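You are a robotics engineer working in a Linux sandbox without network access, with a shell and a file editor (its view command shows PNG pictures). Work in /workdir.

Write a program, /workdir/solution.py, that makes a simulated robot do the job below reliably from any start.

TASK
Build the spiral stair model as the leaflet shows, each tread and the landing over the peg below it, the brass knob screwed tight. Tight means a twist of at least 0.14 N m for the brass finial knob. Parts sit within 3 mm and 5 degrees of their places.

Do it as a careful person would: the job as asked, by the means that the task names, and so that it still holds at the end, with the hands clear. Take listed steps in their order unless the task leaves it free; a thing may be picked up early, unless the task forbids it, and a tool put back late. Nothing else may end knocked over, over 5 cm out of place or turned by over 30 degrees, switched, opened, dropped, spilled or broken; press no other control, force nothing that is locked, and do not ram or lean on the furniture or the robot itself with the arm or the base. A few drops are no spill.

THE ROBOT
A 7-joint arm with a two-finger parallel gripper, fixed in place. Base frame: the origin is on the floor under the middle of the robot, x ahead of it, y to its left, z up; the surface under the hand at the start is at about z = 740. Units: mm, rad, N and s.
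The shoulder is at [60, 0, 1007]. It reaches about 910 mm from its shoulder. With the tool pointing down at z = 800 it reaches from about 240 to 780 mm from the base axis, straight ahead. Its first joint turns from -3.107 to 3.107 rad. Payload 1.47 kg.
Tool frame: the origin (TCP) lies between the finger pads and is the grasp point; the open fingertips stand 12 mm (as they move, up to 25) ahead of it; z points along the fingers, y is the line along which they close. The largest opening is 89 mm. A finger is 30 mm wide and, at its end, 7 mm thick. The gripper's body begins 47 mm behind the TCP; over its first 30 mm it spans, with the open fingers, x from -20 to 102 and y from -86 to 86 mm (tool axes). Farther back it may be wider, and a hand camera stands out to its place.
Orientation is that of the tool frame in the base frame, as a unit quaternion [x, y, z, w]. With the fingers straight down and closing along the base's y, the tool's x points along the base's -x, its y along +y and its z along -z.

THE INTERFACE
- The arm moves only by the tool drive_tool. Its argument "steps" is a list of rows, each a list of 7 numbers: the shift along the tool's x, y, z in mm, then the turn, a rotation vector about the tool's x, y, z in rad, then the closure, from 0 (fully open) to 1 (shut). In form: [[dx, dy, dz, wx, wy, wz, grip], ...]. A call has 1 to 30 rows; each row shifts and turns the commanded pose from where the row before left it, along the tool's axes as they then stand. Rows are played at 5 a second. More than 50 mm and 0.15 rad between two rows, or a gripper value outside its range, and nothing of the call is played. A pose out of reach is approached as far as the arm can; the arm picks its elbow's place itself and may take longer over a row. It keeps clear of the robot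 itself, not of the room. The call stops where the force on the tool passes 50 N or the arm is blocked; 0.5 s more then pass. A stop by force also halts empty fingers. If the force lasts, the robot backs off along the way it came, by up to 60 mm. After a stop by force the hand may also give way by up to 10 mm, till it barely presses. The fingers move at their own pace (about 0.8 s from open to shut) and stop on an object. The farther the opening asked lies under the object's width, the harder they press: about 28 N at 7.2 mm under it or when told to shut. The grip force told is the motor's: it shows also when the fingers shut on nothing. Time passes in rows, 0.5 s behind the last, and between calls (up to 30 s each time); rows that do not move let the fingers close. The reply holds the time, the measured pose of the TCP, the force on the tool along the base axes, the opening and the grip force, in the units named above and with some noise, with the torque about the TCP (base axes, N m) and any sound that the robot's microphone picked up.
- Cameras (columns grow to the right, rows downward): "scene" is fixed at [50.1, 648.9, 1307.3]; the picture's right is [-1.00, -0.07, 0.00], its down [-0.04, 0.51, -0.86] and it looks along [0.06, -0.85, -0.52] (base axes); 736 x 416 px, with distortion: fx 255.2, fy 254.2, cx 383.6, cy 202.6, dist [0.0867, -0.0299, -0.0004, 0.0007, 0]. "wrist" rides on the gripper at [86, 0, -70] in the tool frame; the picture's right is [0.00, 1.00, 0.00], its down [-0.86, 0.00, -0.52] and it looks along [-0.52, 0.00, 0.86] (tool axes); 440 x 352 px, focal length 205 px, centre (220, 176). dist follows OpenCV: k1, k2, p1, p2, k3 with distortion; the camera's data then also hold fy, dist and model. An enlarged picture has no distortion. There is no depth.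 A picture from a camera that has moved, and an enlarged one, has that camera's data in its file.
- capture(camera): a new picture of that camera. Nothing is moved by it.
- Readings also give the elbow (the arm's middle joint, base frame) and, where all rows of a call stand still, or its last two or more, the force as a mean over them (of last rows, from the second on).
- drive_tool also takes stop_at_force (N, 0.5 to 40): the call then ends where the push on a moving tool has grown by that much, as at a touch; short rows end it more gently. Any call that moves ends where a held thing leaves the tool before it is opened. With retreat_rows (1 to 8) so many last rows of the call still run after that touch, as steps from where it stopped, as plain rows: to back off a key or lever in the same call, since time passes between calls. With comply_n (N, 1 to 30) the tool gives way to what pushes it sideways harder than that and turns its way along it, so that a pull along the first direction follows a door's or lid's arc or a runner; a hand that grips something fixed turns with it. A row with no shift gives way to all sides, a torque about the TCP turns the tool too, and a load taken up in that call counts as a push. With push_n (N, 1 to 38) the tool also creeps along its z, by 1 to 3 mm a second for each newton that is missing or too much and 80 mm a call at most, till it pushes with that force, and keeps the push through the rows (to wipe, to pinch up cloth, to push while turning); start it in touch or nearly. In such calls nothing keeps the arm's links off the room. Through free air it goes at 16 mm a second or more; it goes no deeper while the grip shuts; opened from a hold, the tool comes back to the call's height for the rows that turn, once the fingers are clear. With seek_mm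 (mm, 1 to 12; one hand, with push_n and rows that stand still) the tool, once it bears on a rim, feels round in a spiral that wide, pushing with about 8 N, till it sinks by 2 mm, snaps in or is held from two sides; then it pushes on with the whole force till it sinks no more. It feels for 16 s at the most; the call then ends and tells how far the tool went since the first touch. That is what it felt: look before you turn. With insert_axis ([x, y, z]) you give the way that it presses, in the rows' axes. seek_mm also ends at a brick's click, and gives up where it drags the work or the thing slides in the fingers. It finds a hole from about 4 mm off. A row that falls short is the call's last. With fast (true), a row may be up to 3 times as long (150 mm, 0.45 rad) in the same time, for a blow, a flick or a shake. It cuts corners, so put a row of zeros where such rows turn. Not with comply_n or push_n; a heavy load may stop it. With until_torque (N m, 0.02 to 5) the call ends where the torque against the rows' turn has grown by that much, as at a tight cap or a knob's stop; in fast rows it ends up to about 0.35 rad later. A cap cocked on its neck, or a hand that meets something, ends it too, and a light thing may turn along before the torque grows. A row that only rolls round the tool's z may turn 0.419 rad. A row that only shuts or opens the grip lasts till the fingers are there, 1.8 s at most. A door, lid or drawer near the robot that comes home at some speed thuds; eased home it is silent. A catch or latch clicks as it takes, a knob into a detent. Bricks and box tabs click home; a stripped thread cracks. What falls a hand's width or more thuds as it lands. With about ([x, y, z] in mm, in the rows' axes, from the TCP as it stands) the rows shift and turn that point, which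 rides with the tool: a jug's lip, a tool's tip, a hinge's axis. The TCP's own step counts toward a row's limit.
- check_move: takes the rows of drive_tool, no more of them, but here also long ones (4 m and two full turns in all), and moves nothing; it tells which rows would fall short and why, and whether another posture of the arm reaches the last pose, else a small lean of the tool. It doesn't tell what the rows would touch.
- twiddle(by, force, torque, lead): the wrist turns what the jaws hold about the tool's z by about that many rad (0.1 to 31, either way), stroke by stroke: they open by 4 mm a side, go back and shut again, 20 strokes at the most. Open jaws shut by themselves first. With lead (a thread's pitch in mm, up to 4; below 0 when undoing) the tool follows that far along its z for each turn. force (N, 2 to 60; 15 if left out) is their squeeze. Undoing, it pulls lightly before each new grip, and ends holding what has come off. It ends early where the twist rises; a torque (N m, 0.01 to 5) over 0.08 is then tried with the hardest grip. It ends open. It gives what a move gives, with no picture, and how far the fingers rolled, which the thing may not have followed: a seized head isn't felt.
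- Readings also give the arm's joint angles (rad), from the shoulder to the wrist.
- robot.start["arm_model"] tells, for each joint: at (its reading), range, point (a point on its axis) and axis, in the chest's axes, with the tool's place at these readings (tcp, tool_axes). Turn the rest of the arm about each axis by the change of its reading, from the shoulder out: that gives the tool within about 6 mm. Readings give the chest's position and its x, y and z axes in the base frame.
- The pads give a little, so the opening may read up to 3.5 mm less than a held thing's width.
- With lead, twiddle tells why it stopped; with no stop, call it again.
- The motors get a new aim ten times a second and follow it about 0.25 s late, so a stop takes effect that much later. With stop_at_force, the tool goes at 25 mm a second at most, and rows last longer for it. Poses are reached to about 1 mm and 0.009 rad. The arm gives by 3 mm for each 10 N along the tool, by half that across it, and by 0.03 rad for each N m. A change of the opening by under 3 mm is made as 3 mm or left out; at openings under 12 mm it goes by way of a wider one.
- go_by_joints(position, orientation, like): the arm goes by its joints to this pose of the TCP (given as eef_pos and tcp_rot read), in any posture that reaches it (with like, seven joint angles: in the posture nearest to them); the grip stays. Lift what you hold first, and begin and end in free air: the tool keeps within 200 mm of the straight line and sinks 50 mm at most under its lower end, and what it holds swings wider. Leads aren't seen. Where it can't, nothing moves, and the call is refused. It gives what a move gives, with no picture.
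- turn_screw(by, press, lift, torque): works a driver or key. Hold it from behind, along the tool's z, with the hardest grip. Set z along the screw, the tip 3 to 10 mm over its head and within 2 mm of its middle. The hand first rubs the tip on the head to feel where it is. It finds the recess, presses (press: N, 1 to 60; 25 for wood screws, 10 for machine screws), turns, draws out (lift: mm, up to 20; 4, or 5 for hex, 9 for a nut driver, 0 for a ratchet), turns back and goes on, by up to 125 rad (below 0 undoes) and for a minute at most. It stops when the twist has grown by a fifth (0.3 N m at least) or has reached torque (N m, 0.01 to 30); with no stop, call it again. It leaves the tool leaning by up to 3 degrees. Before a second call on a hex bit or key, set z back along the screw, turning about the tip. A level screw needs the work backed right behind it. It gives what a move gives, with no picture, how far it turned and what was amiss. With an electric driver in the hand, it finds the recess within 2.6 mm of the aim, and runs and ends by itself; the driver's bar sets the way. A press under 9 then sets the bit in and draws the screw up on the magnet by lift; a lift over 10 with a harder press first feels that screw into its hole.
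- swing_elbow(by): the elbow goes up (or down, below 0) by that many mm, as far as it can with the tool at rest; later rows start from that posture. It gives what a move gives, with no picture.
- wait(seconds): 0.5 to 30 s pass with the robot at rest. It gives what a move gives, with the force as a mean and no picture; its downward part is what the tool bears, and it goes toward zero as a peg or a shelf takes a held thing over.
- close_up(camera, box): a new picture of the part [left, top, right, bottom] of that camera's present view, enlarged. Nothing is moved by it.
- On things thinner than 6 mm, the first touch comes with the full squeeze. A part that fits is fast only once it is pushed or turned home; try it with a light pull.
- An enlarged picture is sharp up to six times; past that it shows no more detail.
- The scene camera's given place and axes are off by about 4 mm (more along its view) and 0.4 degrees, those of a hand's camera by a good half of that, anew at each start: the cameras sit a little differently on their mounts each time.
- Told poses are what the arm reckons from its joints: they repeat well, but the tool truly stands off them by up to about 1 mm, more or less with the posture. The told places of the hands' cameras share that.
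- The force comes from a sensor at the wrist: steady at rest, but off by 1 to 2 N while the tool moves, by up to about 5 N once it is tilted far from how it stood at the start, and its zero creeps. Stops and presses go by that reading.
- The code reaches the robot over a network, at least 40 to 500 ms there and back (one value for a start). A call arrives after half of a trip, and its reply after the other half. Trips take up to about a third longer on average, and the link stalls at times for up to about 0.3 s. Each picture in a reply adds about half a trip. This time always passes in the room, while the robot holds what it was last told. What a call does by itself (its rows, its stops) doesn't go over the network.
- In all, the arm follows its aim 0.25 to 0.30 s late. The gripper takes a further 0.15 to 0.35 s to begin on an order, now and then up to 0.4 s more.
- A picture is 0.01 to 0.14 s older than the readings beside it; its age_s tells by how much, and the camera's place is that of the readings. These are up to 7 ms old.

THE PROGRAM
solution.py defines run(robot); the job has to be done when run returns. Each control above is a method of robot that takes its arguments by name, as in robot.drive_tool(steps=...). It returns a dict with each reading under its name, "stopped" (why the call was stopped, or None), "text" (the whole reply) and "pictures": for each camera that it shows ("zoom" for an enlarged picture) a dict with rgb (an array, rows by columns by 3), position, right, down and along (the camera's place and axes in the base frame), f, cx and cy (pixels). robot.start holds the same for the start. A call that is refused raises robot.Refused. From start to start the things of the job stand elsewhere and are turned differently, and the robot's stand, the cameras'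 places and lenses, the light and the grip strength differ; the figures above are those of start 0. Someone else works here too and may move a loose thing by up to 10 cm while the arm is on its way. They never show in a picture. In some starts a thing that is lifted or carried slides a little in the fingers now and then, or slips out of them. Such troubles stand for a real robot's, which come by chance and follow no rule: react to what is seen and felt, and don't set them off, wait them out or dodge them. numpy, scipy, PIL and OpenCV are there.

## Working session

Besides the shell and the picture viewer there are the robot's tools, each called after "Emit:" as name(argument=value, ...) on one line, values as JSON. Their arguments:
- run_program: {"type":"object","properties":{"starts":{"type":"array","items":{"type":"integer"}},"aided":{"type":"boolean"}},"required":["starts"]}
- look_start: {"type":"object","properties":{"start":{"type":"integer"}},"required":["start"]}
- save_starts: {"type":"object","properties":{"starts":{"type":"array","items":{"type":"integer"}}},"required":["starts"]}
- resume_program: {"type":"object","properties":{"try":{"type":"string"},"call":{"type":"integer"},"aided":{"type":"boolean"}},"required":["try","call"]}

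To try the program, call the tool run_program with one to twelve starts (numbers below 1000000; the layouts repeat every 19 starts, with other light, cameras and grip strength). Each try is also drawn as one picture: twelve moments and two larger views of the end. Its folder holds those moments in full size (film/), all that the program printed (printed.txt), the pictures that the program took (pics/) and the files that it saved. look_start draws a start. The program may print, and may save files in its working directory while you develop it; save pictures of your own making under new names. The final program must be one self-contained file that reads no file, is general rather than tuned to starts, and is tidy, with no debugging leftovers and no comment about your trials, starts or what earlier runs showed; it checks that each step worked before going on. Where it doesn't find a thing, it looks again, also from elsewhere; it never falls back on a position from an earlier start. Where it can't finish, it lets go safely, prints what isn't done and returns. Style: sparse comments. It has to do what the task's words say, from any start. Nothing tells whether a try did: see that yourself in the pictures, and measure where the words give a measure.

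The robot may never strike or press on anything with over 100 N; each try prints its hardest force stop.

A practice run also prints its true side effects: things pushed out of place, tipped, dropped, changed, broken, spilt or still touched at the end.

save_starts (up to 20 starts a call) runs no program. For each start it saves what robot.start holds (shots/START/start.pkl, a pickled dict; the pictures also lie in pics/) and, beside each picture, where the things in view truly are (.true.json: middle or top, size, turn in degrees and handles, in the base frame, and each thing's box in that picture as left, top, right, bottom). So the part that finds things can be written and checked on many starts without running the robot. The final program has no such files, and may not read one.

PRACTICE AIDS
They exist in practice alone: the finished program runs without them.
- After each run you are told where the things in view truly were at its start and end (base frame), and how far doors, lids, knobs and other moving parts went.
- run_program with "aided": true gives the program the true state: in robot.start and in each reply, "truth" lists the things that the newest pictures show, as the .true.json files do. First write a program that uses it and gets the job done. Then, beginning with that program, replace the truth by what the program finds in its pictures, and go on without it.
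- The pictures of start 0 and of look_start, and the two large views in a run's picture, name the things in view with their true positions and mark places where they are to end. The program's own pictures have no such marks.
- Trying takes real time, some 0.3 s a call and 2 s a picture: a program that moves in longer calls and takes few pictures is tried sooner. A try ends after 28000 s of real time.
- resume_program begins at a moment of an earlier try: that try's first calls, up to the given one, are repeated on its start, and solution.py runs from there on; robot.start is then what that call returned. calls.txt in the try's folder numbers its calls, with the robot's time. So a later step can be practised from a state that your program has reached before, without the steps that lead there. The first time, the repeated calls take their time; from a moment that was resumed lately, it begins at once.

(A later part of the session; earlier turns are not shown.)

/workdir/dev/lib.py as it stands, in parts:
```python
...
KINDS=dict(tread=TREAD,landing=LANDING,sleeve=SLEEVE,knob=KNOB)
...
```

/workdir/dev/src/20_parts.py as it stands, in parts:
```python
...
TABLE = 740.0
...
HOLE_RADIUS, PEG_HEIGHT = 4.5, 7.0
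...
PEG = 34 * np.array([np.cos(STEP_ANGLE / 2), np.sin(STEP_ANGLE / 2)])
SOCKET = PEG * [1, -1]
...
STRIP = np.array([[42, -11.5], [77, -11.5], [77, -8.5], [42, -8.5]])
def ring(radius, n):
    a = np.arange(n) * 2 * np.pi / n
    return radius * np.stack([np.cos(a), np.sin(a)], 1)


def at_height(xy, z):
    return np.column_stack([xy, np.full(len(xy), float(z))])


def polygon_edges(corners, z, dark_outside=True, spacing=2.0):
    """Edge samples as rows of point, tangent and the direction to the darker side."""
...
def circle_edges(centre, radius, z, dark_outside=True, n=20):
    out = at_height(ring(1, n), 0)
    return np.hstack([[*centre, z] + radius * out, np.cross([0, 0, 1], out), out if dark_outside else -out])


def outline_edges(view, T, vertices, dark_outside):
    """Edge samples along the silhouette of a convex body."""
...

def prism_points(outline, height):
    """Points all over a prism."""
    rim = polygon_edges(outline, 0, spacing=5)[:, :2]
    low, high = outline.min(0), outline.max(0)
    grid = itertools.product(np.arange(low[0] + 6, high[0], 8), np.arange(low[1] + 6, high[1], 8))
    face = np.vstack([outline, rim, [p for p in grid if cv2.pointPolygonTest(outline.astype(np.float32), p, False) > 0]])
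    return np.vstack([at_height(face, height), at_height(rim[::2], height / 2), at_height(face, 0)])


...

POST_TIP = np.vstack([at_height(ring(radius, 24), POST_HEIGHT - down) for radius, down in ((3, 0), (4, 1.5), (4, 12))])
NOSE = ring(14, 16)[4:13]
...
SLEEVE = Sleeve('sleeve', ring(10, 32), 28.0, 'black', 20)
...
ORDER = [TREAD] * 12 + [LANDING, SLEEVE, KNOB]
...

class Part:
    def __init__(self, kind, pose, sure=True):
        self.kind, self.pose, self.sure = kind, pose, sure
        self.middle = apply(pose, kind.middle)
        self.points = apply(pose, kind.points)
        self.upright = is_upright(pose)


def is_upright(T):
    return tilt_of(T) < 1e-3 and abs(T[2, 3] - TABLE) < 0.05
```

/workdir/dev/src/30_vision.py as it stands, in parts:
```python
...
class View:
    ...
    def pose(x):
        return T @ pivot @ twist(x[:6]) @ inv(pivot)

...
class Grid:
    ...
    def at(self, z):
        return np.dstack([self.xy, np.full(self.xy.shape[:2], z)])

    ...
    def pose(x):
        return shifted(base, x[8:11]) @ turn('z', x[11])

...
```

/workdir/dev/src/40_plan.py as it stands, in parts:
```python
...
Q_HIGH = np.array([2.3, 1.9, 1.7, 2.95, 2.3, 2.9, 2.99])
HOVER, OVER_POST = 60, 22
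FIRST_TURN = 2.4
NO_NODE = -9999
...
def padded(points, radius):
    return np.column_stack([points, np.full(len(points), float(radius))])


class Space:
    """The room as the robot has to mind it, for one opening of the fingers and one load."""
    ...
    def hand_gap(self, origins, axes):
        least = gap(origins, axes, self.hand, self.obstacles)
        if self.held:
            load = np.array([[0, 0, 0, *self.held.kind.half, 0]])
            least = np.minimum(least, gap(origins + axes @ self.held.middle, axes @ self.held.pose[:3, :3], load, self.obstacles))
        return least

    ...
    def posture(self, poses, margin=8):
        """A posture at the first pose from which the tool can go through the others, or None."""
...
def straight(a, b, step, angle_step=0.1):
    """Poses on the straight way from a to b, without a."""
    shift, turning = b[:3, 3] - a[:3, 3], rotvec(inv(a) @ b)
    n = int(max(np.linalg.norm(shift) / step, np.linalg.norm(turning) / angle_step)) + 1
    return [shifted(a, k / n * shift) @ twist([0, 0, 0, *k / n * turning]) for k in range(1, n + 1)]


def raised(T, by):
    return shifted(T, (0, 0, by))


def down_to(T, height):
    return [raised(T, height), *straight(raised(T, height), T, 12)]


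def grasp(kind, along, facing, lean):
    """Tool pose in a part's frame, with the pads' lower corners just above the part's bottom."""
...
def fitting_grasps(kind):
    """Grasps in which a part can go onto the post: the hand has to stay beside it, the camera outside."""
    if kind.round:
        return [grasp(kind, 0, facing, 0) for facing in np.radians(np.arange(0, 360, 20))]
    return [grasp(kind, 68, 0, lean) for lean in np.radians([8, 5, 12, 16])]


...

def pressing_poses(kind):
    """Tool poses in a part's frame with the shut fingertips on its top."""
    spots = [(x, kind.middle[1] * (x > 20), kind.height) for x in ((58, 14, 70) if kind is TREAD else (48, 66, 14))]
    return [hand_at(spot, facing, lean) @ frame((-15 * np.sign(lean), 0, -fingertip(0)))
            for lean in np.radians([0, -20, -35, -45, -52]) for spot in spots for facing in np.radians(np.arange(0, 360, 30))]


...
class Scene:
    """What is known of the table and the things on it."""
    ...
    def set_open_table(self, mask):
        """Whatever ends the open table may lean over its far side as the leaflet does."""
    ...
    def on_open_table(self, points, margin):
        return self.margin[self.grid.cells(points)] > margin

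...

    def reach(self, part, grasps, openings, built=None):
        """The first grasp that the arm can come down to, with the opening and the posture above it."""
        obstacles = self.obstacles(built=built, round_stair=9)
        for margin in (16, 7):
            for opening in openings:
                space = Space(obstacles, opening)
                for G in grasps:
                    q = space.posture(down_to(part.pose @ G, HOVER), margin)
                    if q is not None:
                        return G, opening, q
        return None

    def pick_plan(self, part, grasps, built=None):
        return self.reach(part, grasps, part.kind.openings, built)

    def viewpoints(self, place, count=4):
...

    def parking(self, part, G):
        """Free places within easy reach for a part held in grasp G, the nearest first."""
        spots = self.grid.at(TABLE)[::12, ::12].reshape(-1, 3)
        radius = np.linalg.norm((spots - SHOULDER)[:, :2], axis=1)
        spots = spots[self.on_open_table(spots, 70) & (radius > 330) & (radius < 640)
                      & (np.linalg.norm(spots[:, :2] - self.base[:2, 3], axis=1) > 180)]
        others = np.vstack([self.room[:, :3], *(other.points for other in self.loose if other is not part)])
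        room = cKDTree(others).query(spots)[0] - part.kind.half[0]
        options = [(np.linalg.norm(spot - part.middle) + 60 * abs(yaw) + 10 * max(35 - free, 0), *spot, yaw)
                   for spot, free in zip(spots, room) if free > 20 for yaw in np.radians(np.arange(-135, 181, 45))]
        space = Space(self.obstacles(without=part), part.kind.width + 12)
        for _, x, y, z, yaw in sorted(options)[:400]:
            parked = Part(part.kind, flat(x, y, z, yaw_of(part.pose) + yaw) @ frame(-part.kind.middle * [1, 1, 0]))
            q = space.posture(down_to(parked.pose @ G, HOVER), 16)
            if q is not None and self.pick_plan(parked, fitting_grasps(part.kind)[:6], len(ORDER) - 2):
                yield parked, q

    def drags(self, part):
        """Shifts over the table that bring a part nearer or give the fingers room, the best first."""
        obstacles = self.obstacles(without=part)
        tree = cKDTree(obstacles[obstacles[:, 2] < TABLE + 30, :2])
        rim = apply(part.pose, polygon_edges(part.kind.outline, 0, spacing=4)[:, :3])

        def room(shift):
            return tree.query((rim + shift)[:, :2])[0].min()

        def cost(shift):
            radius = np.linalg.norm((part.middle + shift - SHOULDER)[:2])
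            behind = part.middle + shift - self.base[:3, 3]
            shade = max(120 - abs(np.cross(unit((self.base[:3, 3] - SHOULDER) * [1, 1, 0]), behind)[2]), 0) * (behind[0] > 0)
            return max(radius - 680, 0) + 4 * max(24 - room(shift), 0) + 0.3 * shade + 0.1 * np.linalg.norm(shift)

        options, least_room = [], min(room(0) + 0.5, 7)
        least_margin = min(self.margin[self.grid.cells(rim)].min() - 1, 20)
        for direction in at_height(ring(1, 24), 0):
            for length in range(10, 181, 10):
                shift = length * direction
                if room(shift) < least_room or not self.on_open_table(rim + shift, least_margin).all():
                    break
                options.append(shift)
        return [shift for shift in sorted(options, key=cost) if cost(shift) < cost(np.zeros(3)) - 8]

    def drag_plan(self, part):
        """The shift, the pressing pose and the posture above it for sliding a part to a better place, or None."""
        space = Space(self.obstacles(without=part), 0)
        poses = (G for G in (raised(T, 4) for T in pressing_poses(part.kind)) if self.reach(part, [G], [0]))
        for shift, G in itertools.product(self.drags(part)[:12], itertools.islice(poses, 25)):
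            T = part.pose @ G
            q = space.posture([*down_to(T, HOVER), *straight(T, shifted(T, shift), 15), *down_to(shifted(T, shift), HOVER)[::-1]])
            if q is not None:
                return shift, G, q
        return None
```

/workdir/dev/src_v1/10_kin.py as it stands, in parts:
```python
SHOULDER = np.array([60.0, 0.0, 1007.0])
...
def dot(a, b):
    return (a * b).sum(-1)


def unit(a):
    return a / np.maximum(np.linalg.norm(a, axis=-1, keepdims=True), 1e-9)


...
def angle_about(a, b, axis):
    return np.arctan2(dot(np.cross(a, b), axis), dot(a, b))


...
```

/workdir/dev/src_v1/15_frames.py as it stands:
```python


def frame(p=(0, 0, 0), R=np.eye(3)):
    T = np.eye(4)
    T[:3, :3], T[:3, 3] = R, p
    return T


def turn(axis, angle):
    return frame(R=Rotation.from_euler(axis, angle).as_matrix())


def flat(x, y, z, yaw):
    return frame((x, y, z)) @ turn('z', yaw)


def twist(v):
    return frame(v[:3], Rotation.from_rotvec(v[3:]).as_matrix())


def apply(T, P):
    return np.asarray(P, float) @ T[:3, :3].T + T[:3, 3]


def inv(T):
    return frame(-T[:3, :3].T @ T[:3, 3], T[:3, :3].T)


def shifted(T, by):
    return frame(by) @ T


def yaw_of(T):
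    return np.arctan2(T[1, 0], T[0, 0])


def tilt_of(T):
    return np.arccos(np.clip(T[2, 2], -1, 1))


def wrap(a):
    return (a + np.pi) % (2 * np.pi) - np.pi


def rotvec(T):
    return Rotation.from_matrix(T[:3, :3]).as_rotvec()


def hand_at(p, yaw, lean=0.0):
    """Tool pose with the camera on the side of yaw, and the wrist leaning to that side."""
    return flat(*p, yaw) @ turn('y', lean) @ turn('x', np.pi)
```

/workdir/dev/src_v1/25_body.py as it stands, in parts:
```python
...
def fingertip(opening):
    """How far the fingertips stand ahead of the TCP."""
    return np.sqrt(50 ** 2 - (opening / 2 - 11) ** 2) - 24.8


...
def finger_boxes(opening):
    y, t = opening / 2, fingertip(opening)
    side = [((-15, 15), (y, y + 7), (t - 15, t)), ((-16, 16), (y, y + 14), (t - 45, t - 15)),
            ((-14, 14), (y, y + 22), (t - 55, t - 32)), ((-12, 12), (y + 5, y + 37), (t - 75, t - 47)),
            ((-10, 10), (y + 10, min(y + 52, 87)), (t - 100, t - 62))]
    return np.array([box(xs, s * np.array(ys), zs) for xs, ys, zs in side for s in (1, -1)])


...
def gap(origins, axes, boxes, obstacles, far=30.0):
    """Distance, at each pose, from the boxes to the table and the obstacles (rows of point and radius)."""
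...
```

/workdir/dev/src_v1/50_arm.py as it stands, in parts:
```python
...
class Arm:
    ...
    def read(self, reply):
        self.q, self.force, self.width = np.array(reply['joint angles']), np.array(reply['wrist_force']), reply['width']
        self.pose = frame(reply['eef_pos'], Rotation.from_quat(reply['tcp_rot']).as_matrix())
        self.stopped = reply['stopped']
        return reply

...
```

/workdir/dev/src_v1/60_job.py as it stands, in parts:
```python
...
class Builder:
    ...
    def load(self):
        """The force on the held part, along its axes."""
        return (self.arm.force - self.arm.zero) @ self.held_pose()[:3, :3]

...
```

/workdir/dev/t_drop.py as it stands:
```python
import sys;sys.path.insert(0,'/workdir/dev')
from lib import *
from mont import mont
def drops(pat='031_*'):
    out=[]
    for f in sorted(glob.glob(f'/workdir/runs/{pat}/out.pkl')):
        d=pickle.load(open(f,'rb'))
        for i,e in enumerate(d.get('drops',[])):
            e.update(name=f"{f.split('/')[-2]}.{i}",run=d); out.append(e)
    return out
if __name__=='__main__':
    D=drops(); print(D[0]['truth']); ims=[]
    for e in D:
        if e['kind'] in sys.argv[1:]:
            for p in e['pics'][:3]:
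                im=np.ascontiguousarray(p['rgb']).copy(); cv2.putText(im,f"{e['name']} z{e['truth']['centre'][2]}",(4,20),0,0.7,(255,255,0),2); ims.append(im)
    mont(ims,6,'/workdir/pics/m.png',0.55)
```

View /workdir/pics/m.png

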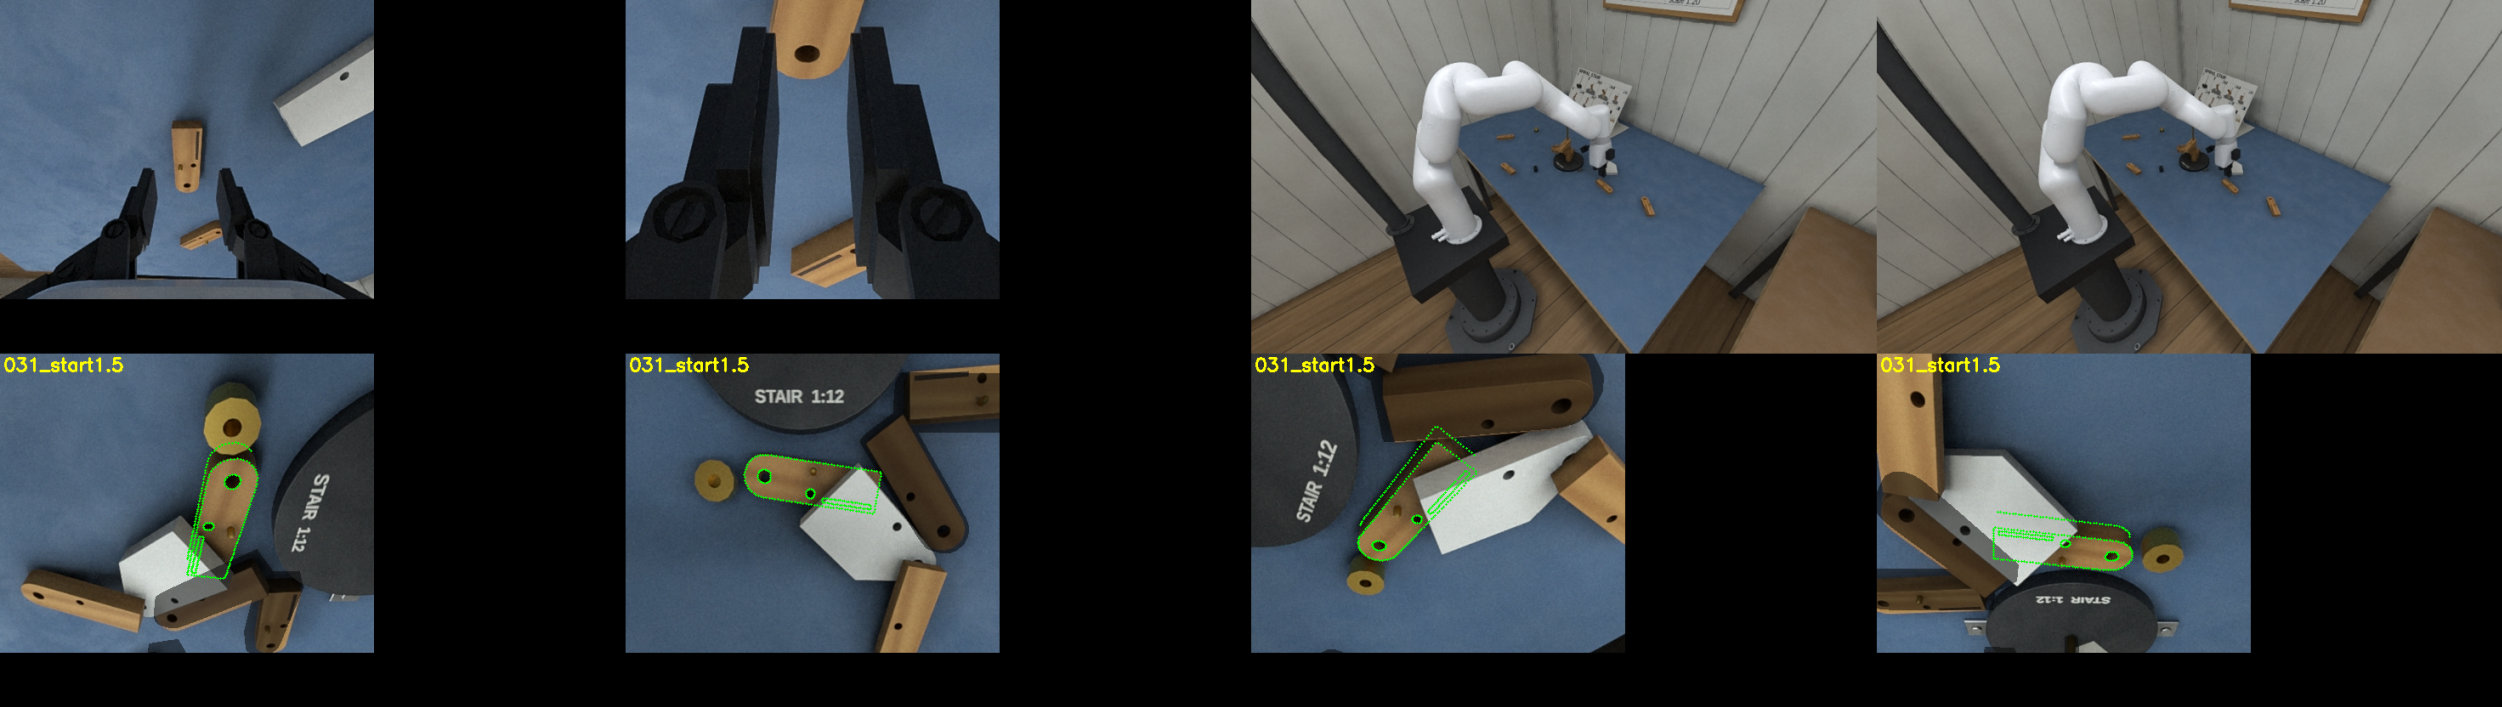

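```bash
cd /workdir; python - <<'E'
p='dev/src/20_parts.py'; s=open(p).read()
a=s.index('def prism_points'); b=s.index('POST_TIP =')
s=s[:a]+'''def points_within(outline, spacing):
    grid = itertools.product(*(np.arange(low + spacing / 2, high, spacing) for low, high in zip(outline.min(0), outline.max(0))))
    return np.array([p for p in grid if cv2.pointPolygonTest(outline.astype(np.float32), p, False) > 0])


class Kind:
    def __init__(self, name, outline, height, colour, width):
        self.name, self.outline, self.height, self.colour, self.width = name, outline, height, colour, width
        self.vertices = np.vstack([at_height(outline, 0), at_height(outline, height)])
        rim = polygon_edges(outline, 0, spacing=5)[:, :2]
        face = np.vstack([outline, rim, points_within(outline, 9)])
        self.points = np.vstack([at_height(face, height), at_height(rim[::2], height / 2), at_height(face, 0)])
        self.middle = (self.vertices.min(0) + self.vertices.max(0)) / 2
        self.half = np.ptp(self.vertices, axis=0) / 2
        self.grip_height = 8.0 if height > 25 else 2.2

    def width_along(self, closing):
        return self.height if abs(closing[2]) > 0.7 else self.width

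    def bearing(self, closing):
        """Points on the middle plane between the faces that the pads can press when they close along that axis."""
        return at_height(points_within(self.outline, 2), self.height / 2) if abs(closing[2]) > 0.7 else self.flank()

    def face_seen(self, eye):
        """The height of the flat face that an eye in the part's frame looks onto, or None."""
        rise = unit(eye - self.middle)[2]
        return None if abs(rise) < 0.25 else self.height * (rise > 0)


class Slab(Kind):
    round = False

    def __init__(self, name, outline, colour, width, pegged):
        super().__init__(name, outline, 15.0, colour, width)
        self.rim, self.foot = polygon_edges(outline, 15), polygon_edges(outline, 0)
        self.marks = {z: np.vstack([circle_edges((0, 0), HOLE_RADIUS, z, False), circle_edges(SOCKET, 3.1, z, False, 16)])
                      for z in (0, 15)}
        if pegged:
            self.marks[15] = np.vstack([self.marks[15], polygon_edges(STRIP, 15, False, 1.5)])
            self.points = np.vstack([self.points, at_height(PEG + ring(2.5, 4), 15 + PEG_HEIGHT)])

    def edges(self, view, T):
        if is_upright(T):
            return [(np.vstack([self.rim, self.marks[15]]), view.red)]
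        eye = apply(inv(T), view.eye)
        facing, face = dot(self.foot[:, 6:], eye - self.foot[:, :3]) > 25, self.face_seen(eye)
        sides = np.vstack([self.rim[facing | (eye[2] > 15)], self.foot[facing | (eye[2] < 0)]])
        return [(sides, view.level)] + ([] if face is None else [(self.marks[face], view.red)])

    def flank(self):
        return np.array(list(itertools.product(np.arange(self.outline[2, 0] + 1, 80, 2), [self.middle[1]], np.arange(1.5, 15, 2))))

    def closings(self, up):
        return [Y, -Y, Z, -Z]

    def stances(self, closing):
        """Ways to stand, as the regrasps then still needed, the axis that points up and the degrees it may be off."""
        return [(0, Z, 40), (1, -X, 0), (2, -Z, 0), (2, Y, 0), (2, -Y, 0)]


class Round(Kind):
    round = True

    def flank(self):
        return np.arange(0.5, 27.5 if self.height > 25 else 15, 0.5)[:, None] * Z

    def closings(self, up):
        return at_height(ring(1, 12), 0) if abs(up[2]) > 0.97 else [unit(np.cross(Z, up)), unit(np.cross(up, Z)), Z, -Z]

    def stances(self, closing):
        across = ring(1, 8) if abs(closing[2]) > 0.7 else [(closing[1], -closing[0]), (-closing[1], closing[0])]
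        return [(0, Z, 20), *((1, up, 10 * (abs(closing[2]) < 0.7)) for up in unit(at_height(across, 0))), (2, -Z, 0)]


class Sleeve(Round):
    def edges(self, view, T):
        eye = apply(inv(T), view.eye)
        edges, face = [(outline_edges(view, T, self.vertices, False), view.green)], self.face_seen(eye)
        if face is not None:
            rim = circle_edges((0, 0), 10, face, n=32)
            edges.append((np.vstack([circle_edges((0, 0), HOLE_RADIUS, face, False), rim[rim[:, 6:] @ eye > 30]]), 2 * view.red))
        return edges


class Knob(Round):
    def edges(self, view, T):
        body = np.vstack([at_height(self.outline, 0), at_height(self.outline, 15), at_height(ring(11.4, 12), 19), [0, 0, 21]])
        edges = [(outline_edges(view, T, body, True), view.gold if T[2, 3] < TABLE + 45 else view.level)]
        if self.face_seen(apply(inv(T), view.eye)) == 0:
            edges.append((circle_edges((0, 0), HOLE_RADIUS, 0, False), 2 * view.red))
        return edges


'''+s[b:]
a=s.index('class Part:')
s=s[:a]+'''def is_upright(T):
    return tilt_of(T) < 1e-3 and abs(T[2, 3] - TABLE) < 0.05


def settled(kind, T):
    """The pose T, made exact if it is about upright on the table."""
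    if kind is SLEEVE and T[2, 2] < 0:
        T = T @ frame((0, 0, kind.height)) @ turn('x', np.pi)
    middle = apply(T, kind.middle)
    if tilt_of(T) > (0.2 if kind.round else 0.05) or abs(middle[2] - kind.middle[2] - TABLE) > 3.5:
        return T
    return flat(*middle[:2], TABLE, 0 if kind.round else yaw_of(T)) @ frame(-kind.middle * [1, 1, 0])


class Part:
    def __init__(self, kind, pose, sure=True):
        self.kind, self.pose, self.sure, self.upright = kind, pose, sure, is_upright(pose)
        self.middle, self.points = apply(pose, kind.middle), apply(pose, kind.points)
        self.hull = self.middle + 1.1 * (self.points - self.middle)

    def away_from(self, other):
        return np.linalg.norm(self.points - other.points, axis=1).max() if self.kind is other.kind else np.inf
'''
open(p,'w').write(s)

p='dev/src/15_frames.py'; s=open(p).read()
s=s.replace('''def frame(p=''','''X, Y, Z = np.eye(3)


def frame(p=''',1)
s=s.replace('''def twist(v):''','''def onto(a, b):
    """The least turn that takes direction a to b."""
    return frame(R=Rotation.align_vectors([b], [a])[0].as_matrix())


def twist(v):''')
open(p,'w').write(s)

p='dev/src/40_plan.py'; s=open(p).read()
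s=s.replace('''def down_to(T, height):
    return [raised(T, height), *straight(raised(T, height), T, 12)]
''','''def down_to(T, height):
    """The way down to T, as steep as it can be between the planes of the fingers."""
    above = shifted(T, height * unit(Z - T[2, 1] * T[:3, 1]))
    return [above, *straight(above, T, 12)]
''')
s=s.replace('''def pressing_poses(kind):''','''def rests(kind, G):
    """Costs and poses, over the origin, in which a part held in grasp G can be put on the table."""
    for regrasps, up, leeway in kind.stances(G[:3, 1]):
        for tilt in range(-leeway, leeway + 1, 10):
            T = onto(Rotation.from_rotvec(np.radians(tilt) * G[:3, 1]).apply(up), Z)
            if abs(up @ G[:3, 1]) < 0.3 and (T @ G)[2, 2] < -np.cos(STEEPEST):
                middle = apply(T, kind.middle)
                yield 100 * regrasps + abs(tilt), shifted(T, (*-middle[:2], TABLE - apply(T, kind.vertices)[:, 2].min()))


def drop_needed(rest, origins, axes, width):
    """From how high a part has to be let go, in each of these grasps, for the hand to clear the table."""
    space = Space(np.zeros((0, 4)), width + 12)
    return np.maximum(1.5 - space.hand_gap(apply(rest, origins), rest[:3, :3] @ axes), 0)


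def righting_grasps(part, obstacles):
    """Costs and grasps for a part that lies anyhow; the cheapest let it be put down the nearest to upright."""
    kind, up, options = part.kind, part.pose[2, :3], []
    peg = padded(part.points[kind.points[:, 2] > kind.height], 2.5)
    for closing in (closing for closing in kind.closings(up) if abs(closing @ up) < 0.72):
        over, bearing, width = unit(up - (up @ closing) * closing), kind.bearing(closing), kind.width_along(closing)
        for lean in np.radians(np.arange(-55, 56, 10)):
            G = frame(R=np.stack([np.cross(closing, over), closing, over], 1)) @ hand_at((0, 0, 0), 0, lean)
            local = bearing @ G[:3, :3] - fingertip(width) * Z
            spans = [np.arange(a, b + 1, step) for a, b, step in zip(local.min(0) - 12 * X, local.max(0) + [12, -0.5, 6], (3, 1, 1.5))]
            places = np.array(list(itertools.product(*spans)))
            on_pad = (np.abs(local[:, 0] - places[:, :1]) < 14) & (np.abs(local[:, 2] - places[:, 2:] + 11.5) < 11)
            costs = np.maximum(50 - on_pad.sum(1), 0) + 0.1 * np.linalg.norm(local.mean(0) - places, axis=1) + 8 * abs(lean)
            origins, costs = (places @ G[:3, :3].T)[on_pad.sum(1) >= 16], costs[on_pad.sum(1) >= 16]
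            P, axes = apply(part.pose, origins), np.broadcast_to(G[:3, :3], (len(origins), 3, 3))
            room = Space(obstacles, width + OPENINGS[-1]).hand_gap(P, part.pose[:3, :3] @ axes)
            free = (room > 1) & (gap(P, part.pose[:3, :3] @ axes, finger_boxes(width), peg) > 0)
            for cost, rest in rests(kind, G):
                drop = drop_needed(rest, origins, axes, width)
                total = np.where(free & (drop < HIGHEST_DROP - 2), cost + costs + 2 * drop + 3 * np.maximum(2.5 - room, 0), np.inf)
                options.append((total.min(), shifted(G, origins[total.argmin()])))
    return sorted((option for option in options if option[0] < np.inf), key=lambda option: option[0])


def pressing_poses(kind):''')
s=s.replace("HOVER, OVER_POST = 60, 22\n","HOVER, OVER_POST, HIGHEST_DROP = 60, 22, 10\nOPENINGS, STEEPEST = (16, 7), np.radians(58)\n")
s=s.replace('''    def reach(self, part, grasps, openings, built=None):
        """The first grasp that the arm can come down to, with the opening and the posture above it."""
        obstacles = self.obstacles(built=built, round_stair=9)
        for margin in (16, 7):
            for opening in openings:
                space = Space(obstacles, opening)
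                for G in grasps:
                    q = space.posture(down_to(part.pose @ G, HOVER), margin)
                    if q is not None:
                        return G, opening, q
        return None

    def pick_plan(self, part, grasps, built=None):
        return self.reach(part, grasps, part.kind.openings, built)
''','''    def pick_plan(self, part, grasps, built=None, shut=False):
        """The first grasp that the arm can come down to, with the opening and the posture above it."""
        obstacles = self.obstacles(built=built, round_stair=9)
        for margin, slack, G in itertools.product((16, 7), OPENINGS[:1 if shut else 2], grasps):
            opening = 0 if shut else part.kind.width_along(G[:3, 1]) + slack
            q = Space(obstacles, opening).posture(down_to(part.pose @ G, HOVER), margin)
            if q is not None:
                return G, opening, q
        return None

    def righting_plan(self, part, regrasps=2):
        """A pick plan for a tumbled part after which at most so many regrasps are needed, or None."""
        near = self.obstacles(round_stair=9)
        options = righting_grasps(part, near[np.linalg.norm(near[:, :3] - part.middle, axis=1) < 260])
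        plans = (self.pick_plan(part, [G for cost, G in options if cost // 100 == n][:30]) for n in range(regrasps + 1))
        return next(filter(None, plans), None)
''')
s=s.replace("if self.reach(part, [G], [0]))","if self.pick_plan(part, [G], shut=True))")
a=s.index('    def parking'); b=s.index('    def drags')
s=s[:a]+'''    def parking(self, part, G):
        """A free place within easy reach for a part held in grasp G: the part there, the tool pose and the posture above."""
        kind, width = part.kind, part.kind.width_along(G[:3, 1])
        spots = self.grid.at(0)[::12, ::12].reshape(-1, 3)
        radius = np.linalg.norm((spots - SHOULDER)[:, :2], axis=1)
        spots = spots[self.on_open_table(spots, 70) & (radius > 330) & (radius < 640)
                      & (np.linalg.norm(spots[:, :2] - self.base[:2, 3], axis=1) > 180)]
        others = np.vstack([self.room[:, :3], *(other.points for other in self.loose)])
        room = cKDTree(others).query(spots + TABLE * Z)[0] - kind.half[0]
        space = Space(self.obstacles(), width + 12)
        for cost, rest in sorted(rests(kind, G), key=lambda option: option[0]):
            drop = drop_needed(rest, G[None, :3, 3], G[None, :3, :3], width)[0]
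            if drop > HIGHEST_DROP:
                continue
            wanted, facing = (35 if cost < 100 else 60), angle_about((rest @ G)[:3, 1], (part.pose @ G)[:3, 1], Z)
            options = [(np.linalg.norm((spot - part.middle)[:2]) + 60 * abs(yaw) + 10 * max(wanted - free, 0), *spot, facing + yaw)
                       for spot, free in zip(spots, room) if free > 20 for yaw in np.radians(np.arange(-135, 181, 45))]
            if cost >= 100:
                grasps = [G for then, G in righting_grasps(Part(kind, rest), padded(Part(kind, rest).points, 2)) if then < cost // 100 * 100][:6]
            for _, *place in sorted(options)[:400]:
                parked = Part(kind, settled(kind, flat(*place) @ rest), sure=cost == 0 and drop < 3)
                T = raised(flat(*place) @ rest @ G, drop)
                q = space.posture(down_to(T, HOVER), 16)
                if q is not None and (self.pick_plan(parked, grasps) if cost >= 100 else
                                      cost > 0 or self.pick_plan(parked, fitting_grasps(kind)[:6], len(ORDER) - 2)):
                    return parked, T, q
        return None

'''+s[b:]
open(p,'w').write(s)
E
cat > dev/t_right.py <<'E'
import sys;sys.path.insert(0,'/workdir/dev')
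from t_drop import *
from multiprocessing import Pool
D=[e for e in drops() if e['pics']]; PO=pickle.load(open('/workdir/dev/anyposes.pkl','rb'))
def lean(T): return np.degrees(np.arctan2(-T[2,0],-T[2,2]))
def one(i):
    e=D[i]; d=e['run']; kind=KINDS[e['kind']]
    S=Scene(np.array(d['start']['scene']['position'])); S.base=d['base']; S.set_open_table(d['margin']>0)
    S.loose=[Part(KINDS[n],T) for (n,T),f in zip(e['loose'],e['fell']) if not f]
    S.loose=[p for p in S.loose if np.linalg.norm(p.middle[:2]-e['truth']['centre'][:2])>12]
    part=Part(kind,settled(kind,PO[i])); line=f"{e['name'][9:]} {e['kind']} r{np.linalg.norm(part.middle[:2]-[60,0]):.0f} t{np.degrees(tilt_of(part.pose)):.0f}"
    if part.upright: return None
    for n in range(4):
        if part.upright: break
        S.loose.append(part); t=time.process_time(); plan=S.righting_plan(part); t1=time.process_time()
        if plan is None: return line+f' NO PLAN {t1-t:.1f}s'
        G=plan[0]; S.loose.remove(part); r=S.parking(part,G)
        if r is None: return line+' NO PARK'
        line+=f' | w{plan[1]} lean {lean(part.pose@G):.0f}>{lean(r[1]):.0f} t{np.degrees(tilt_of(r[0].pose)):.0f} drop {apply(r[1]@inv(G),kind.vertices)[:,2].min()-TABLE:.0f} ({t1-t:.1f}+{time.process_time()-t1:.1f}s)'
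        part=r[0]
        if tilt_of(part.pose)<0.8: break
    return line
if __name__=='__main__':
    with Pool(2) as P:
        for l in P.imap(one,range(len(D))):
            if l: print(l)
E
OMP_NUM_THREADS=1 python dev/t_any.py > /tmp/any.txt; awk '{print $1,$2,$7,$9}' /tmp/any.txt | tr '\n' ';'; time OMP_NUM_THREADS=1 python dev/t_right.py
```

```text
0.0 knob 86 84.2;0.1 sleeve 180 179.9;0.2 landing 0 0.2;0.3 tread 0 0.7;0.4 tread 90 89.8;0.5 tread 0 0.1;0.6 tread 90 90.4;0.7 tread 0 0.4;1.0 knob 180 179.7;1.1 sleeve 90 90.1;1.2 landing 20 19.7;1.3 tread 161 161.3;1.4 tread 161 160.4;1.5 tread 0 0.3;1.6 tread 101 100.6;2.0 knob 86 85.6;2.1 sleeve 90 89.7;2.2 landing 0 0.2;2.3 tread 161 160.6;2.4 tread 90 90.2;2.5 tread 0 0.3;2.6 tread 90 90.1;3.0 knob 110 109.4;3.1 sleeve 90 90.1;3.2 landing 1 1.2;3.3 tread 161 160.7;3.4 tread 0 0.1;3.5 tread 167 166.6;4.0 knob 180 179.1;4.2 tread 0 0.1;4.3 tread 161 160.8;4.4 tread 0 0.2;4.5 tread 102 101.8;5.0 knob 180 178.9;5.1 sleeve 90 89.9;5.2 landing 180 179.8;5.3 tread 90 89.4;5.4 tread 161 160.8;5.5 tread 161 160.8;5.6 tread 0 0.1;
Still running in the background as job /tmp/bash_jobs.1000/065ee7d5bcda (pid 5334).
```

```bash
cat /tmp/bash_jobs.1000/065ee7d5bcda/stdout | tail -n +1 | cut -c1-260 | tail -30; kill -- -$(cat /tmp/bash_jobs.1000/065ee7d5bcda/pid); cd /workdir; cat > /tmp/p.py <<'E'
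import sys;sys.path.insert(0,'/workdir/dev')
from t_right import *
import cProfile,pstats,signal
def h(*a): raise KeyboardInterrupt
signal.signal(signal.SIGALRM,h)
for n in sys.argv[1:]:
    pr=cProfile.Profile(); signal.alarm(40)
    try: print(pr.runcall(one,[e['name'][9:] for e in D].index(n)))
    except KeyboardInterrupt: pass
    import io; o=io.StringIO(); pstats.Stats(pr,stream=o).sort_stats('cumtime').print_stats(9); print('\n'.join(l[:130] for l in o.getvalue().splitlines()[6:16]))
E
OMP_NUM_THREADS=1 python /tmp/p.py 0.0 0.4
```

```text
0.0 knob 86 84.2;0.1 sleeve 180 179.9;0.2 landing 0 0.2;0.3 tread 0 0.7;0.4 tread 90 89.8;0.5 tread 0 0.1;0.6 tread 90 90.4;0.7 tread 0 0.4;1.0 knob 180 179.7;1.1 sleeve 90 90.1;1.2 landing 20 19.7;1.3 tread 161 161.3;1.4 tread 161 160.4;1.5 tread 0 0.3;1.6 tr
0.0 knob r853 t84 | w37.0 lean -35>-16 t90 drop 0 (4.0+1.5s) | w42 lean 15>-55 t20 drop 0 (8.3+0.1s)
        1    0.001    0.001   13.922   13.922 /workdir/dev/t_right.py:6(one)
        3    0.068    0.023   13.449    4.483 /workdir/dev/src/40_plan.py:200(righting_grasps)
      830    4.002    0.005   12.654    0.015 /workdir/dev/src/25_body.py:45(gap)
      658    0.057    0.000   12.635    0.019 /workdir/dev/src/40_plan.py:58(hand_gap)
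        2    0.000    0.000   12.343    6.172 /workdir/dev/src/40_plan.py:288(righting_plan)
    23114    8.081    0.000    8.081    0.000 {method 'reduce' of 'numpy.ufunc' objects}
     2882    0.003    0.000    5.141    0.002 {method 'max' of 'numpy.ndarray' objects}
      948    0.451    0.000    2.542    0.003 /workdir/dev/src/10_kin.py:7(dot)

        1    0.001    0.001   40.002   40.002 /workdir/dev/t_right.py:6(one)
        3    0.436    0.145   38.930   12.977 /workdir/dev/src/40_plan.py:200(righting_grasps)
      371   11.996    0.032   38.159    0.103 /workdir/dev/src/25_body.py:45(gap)
      204    0.065    0.000   37.956    0.186 /workdir/dev/src/40_plan.py:58(hand_gap)
        2    0.000    0.000   32.144   16.072 /workdir/dev/src/40_plan.py:288(righting_plan)
    20966   23.916    0.001   23.916    0.001 {method 'reduce' of 'numpy.ufunc' objects}
     1485    0.002    0.000   15.238    0.010 {method 'max' of 'numpy.ndarray' objects}
     3283    2.019    0.001    8.386    0.003 /workdir/dev/src/10_kin.py:7(dot)
```

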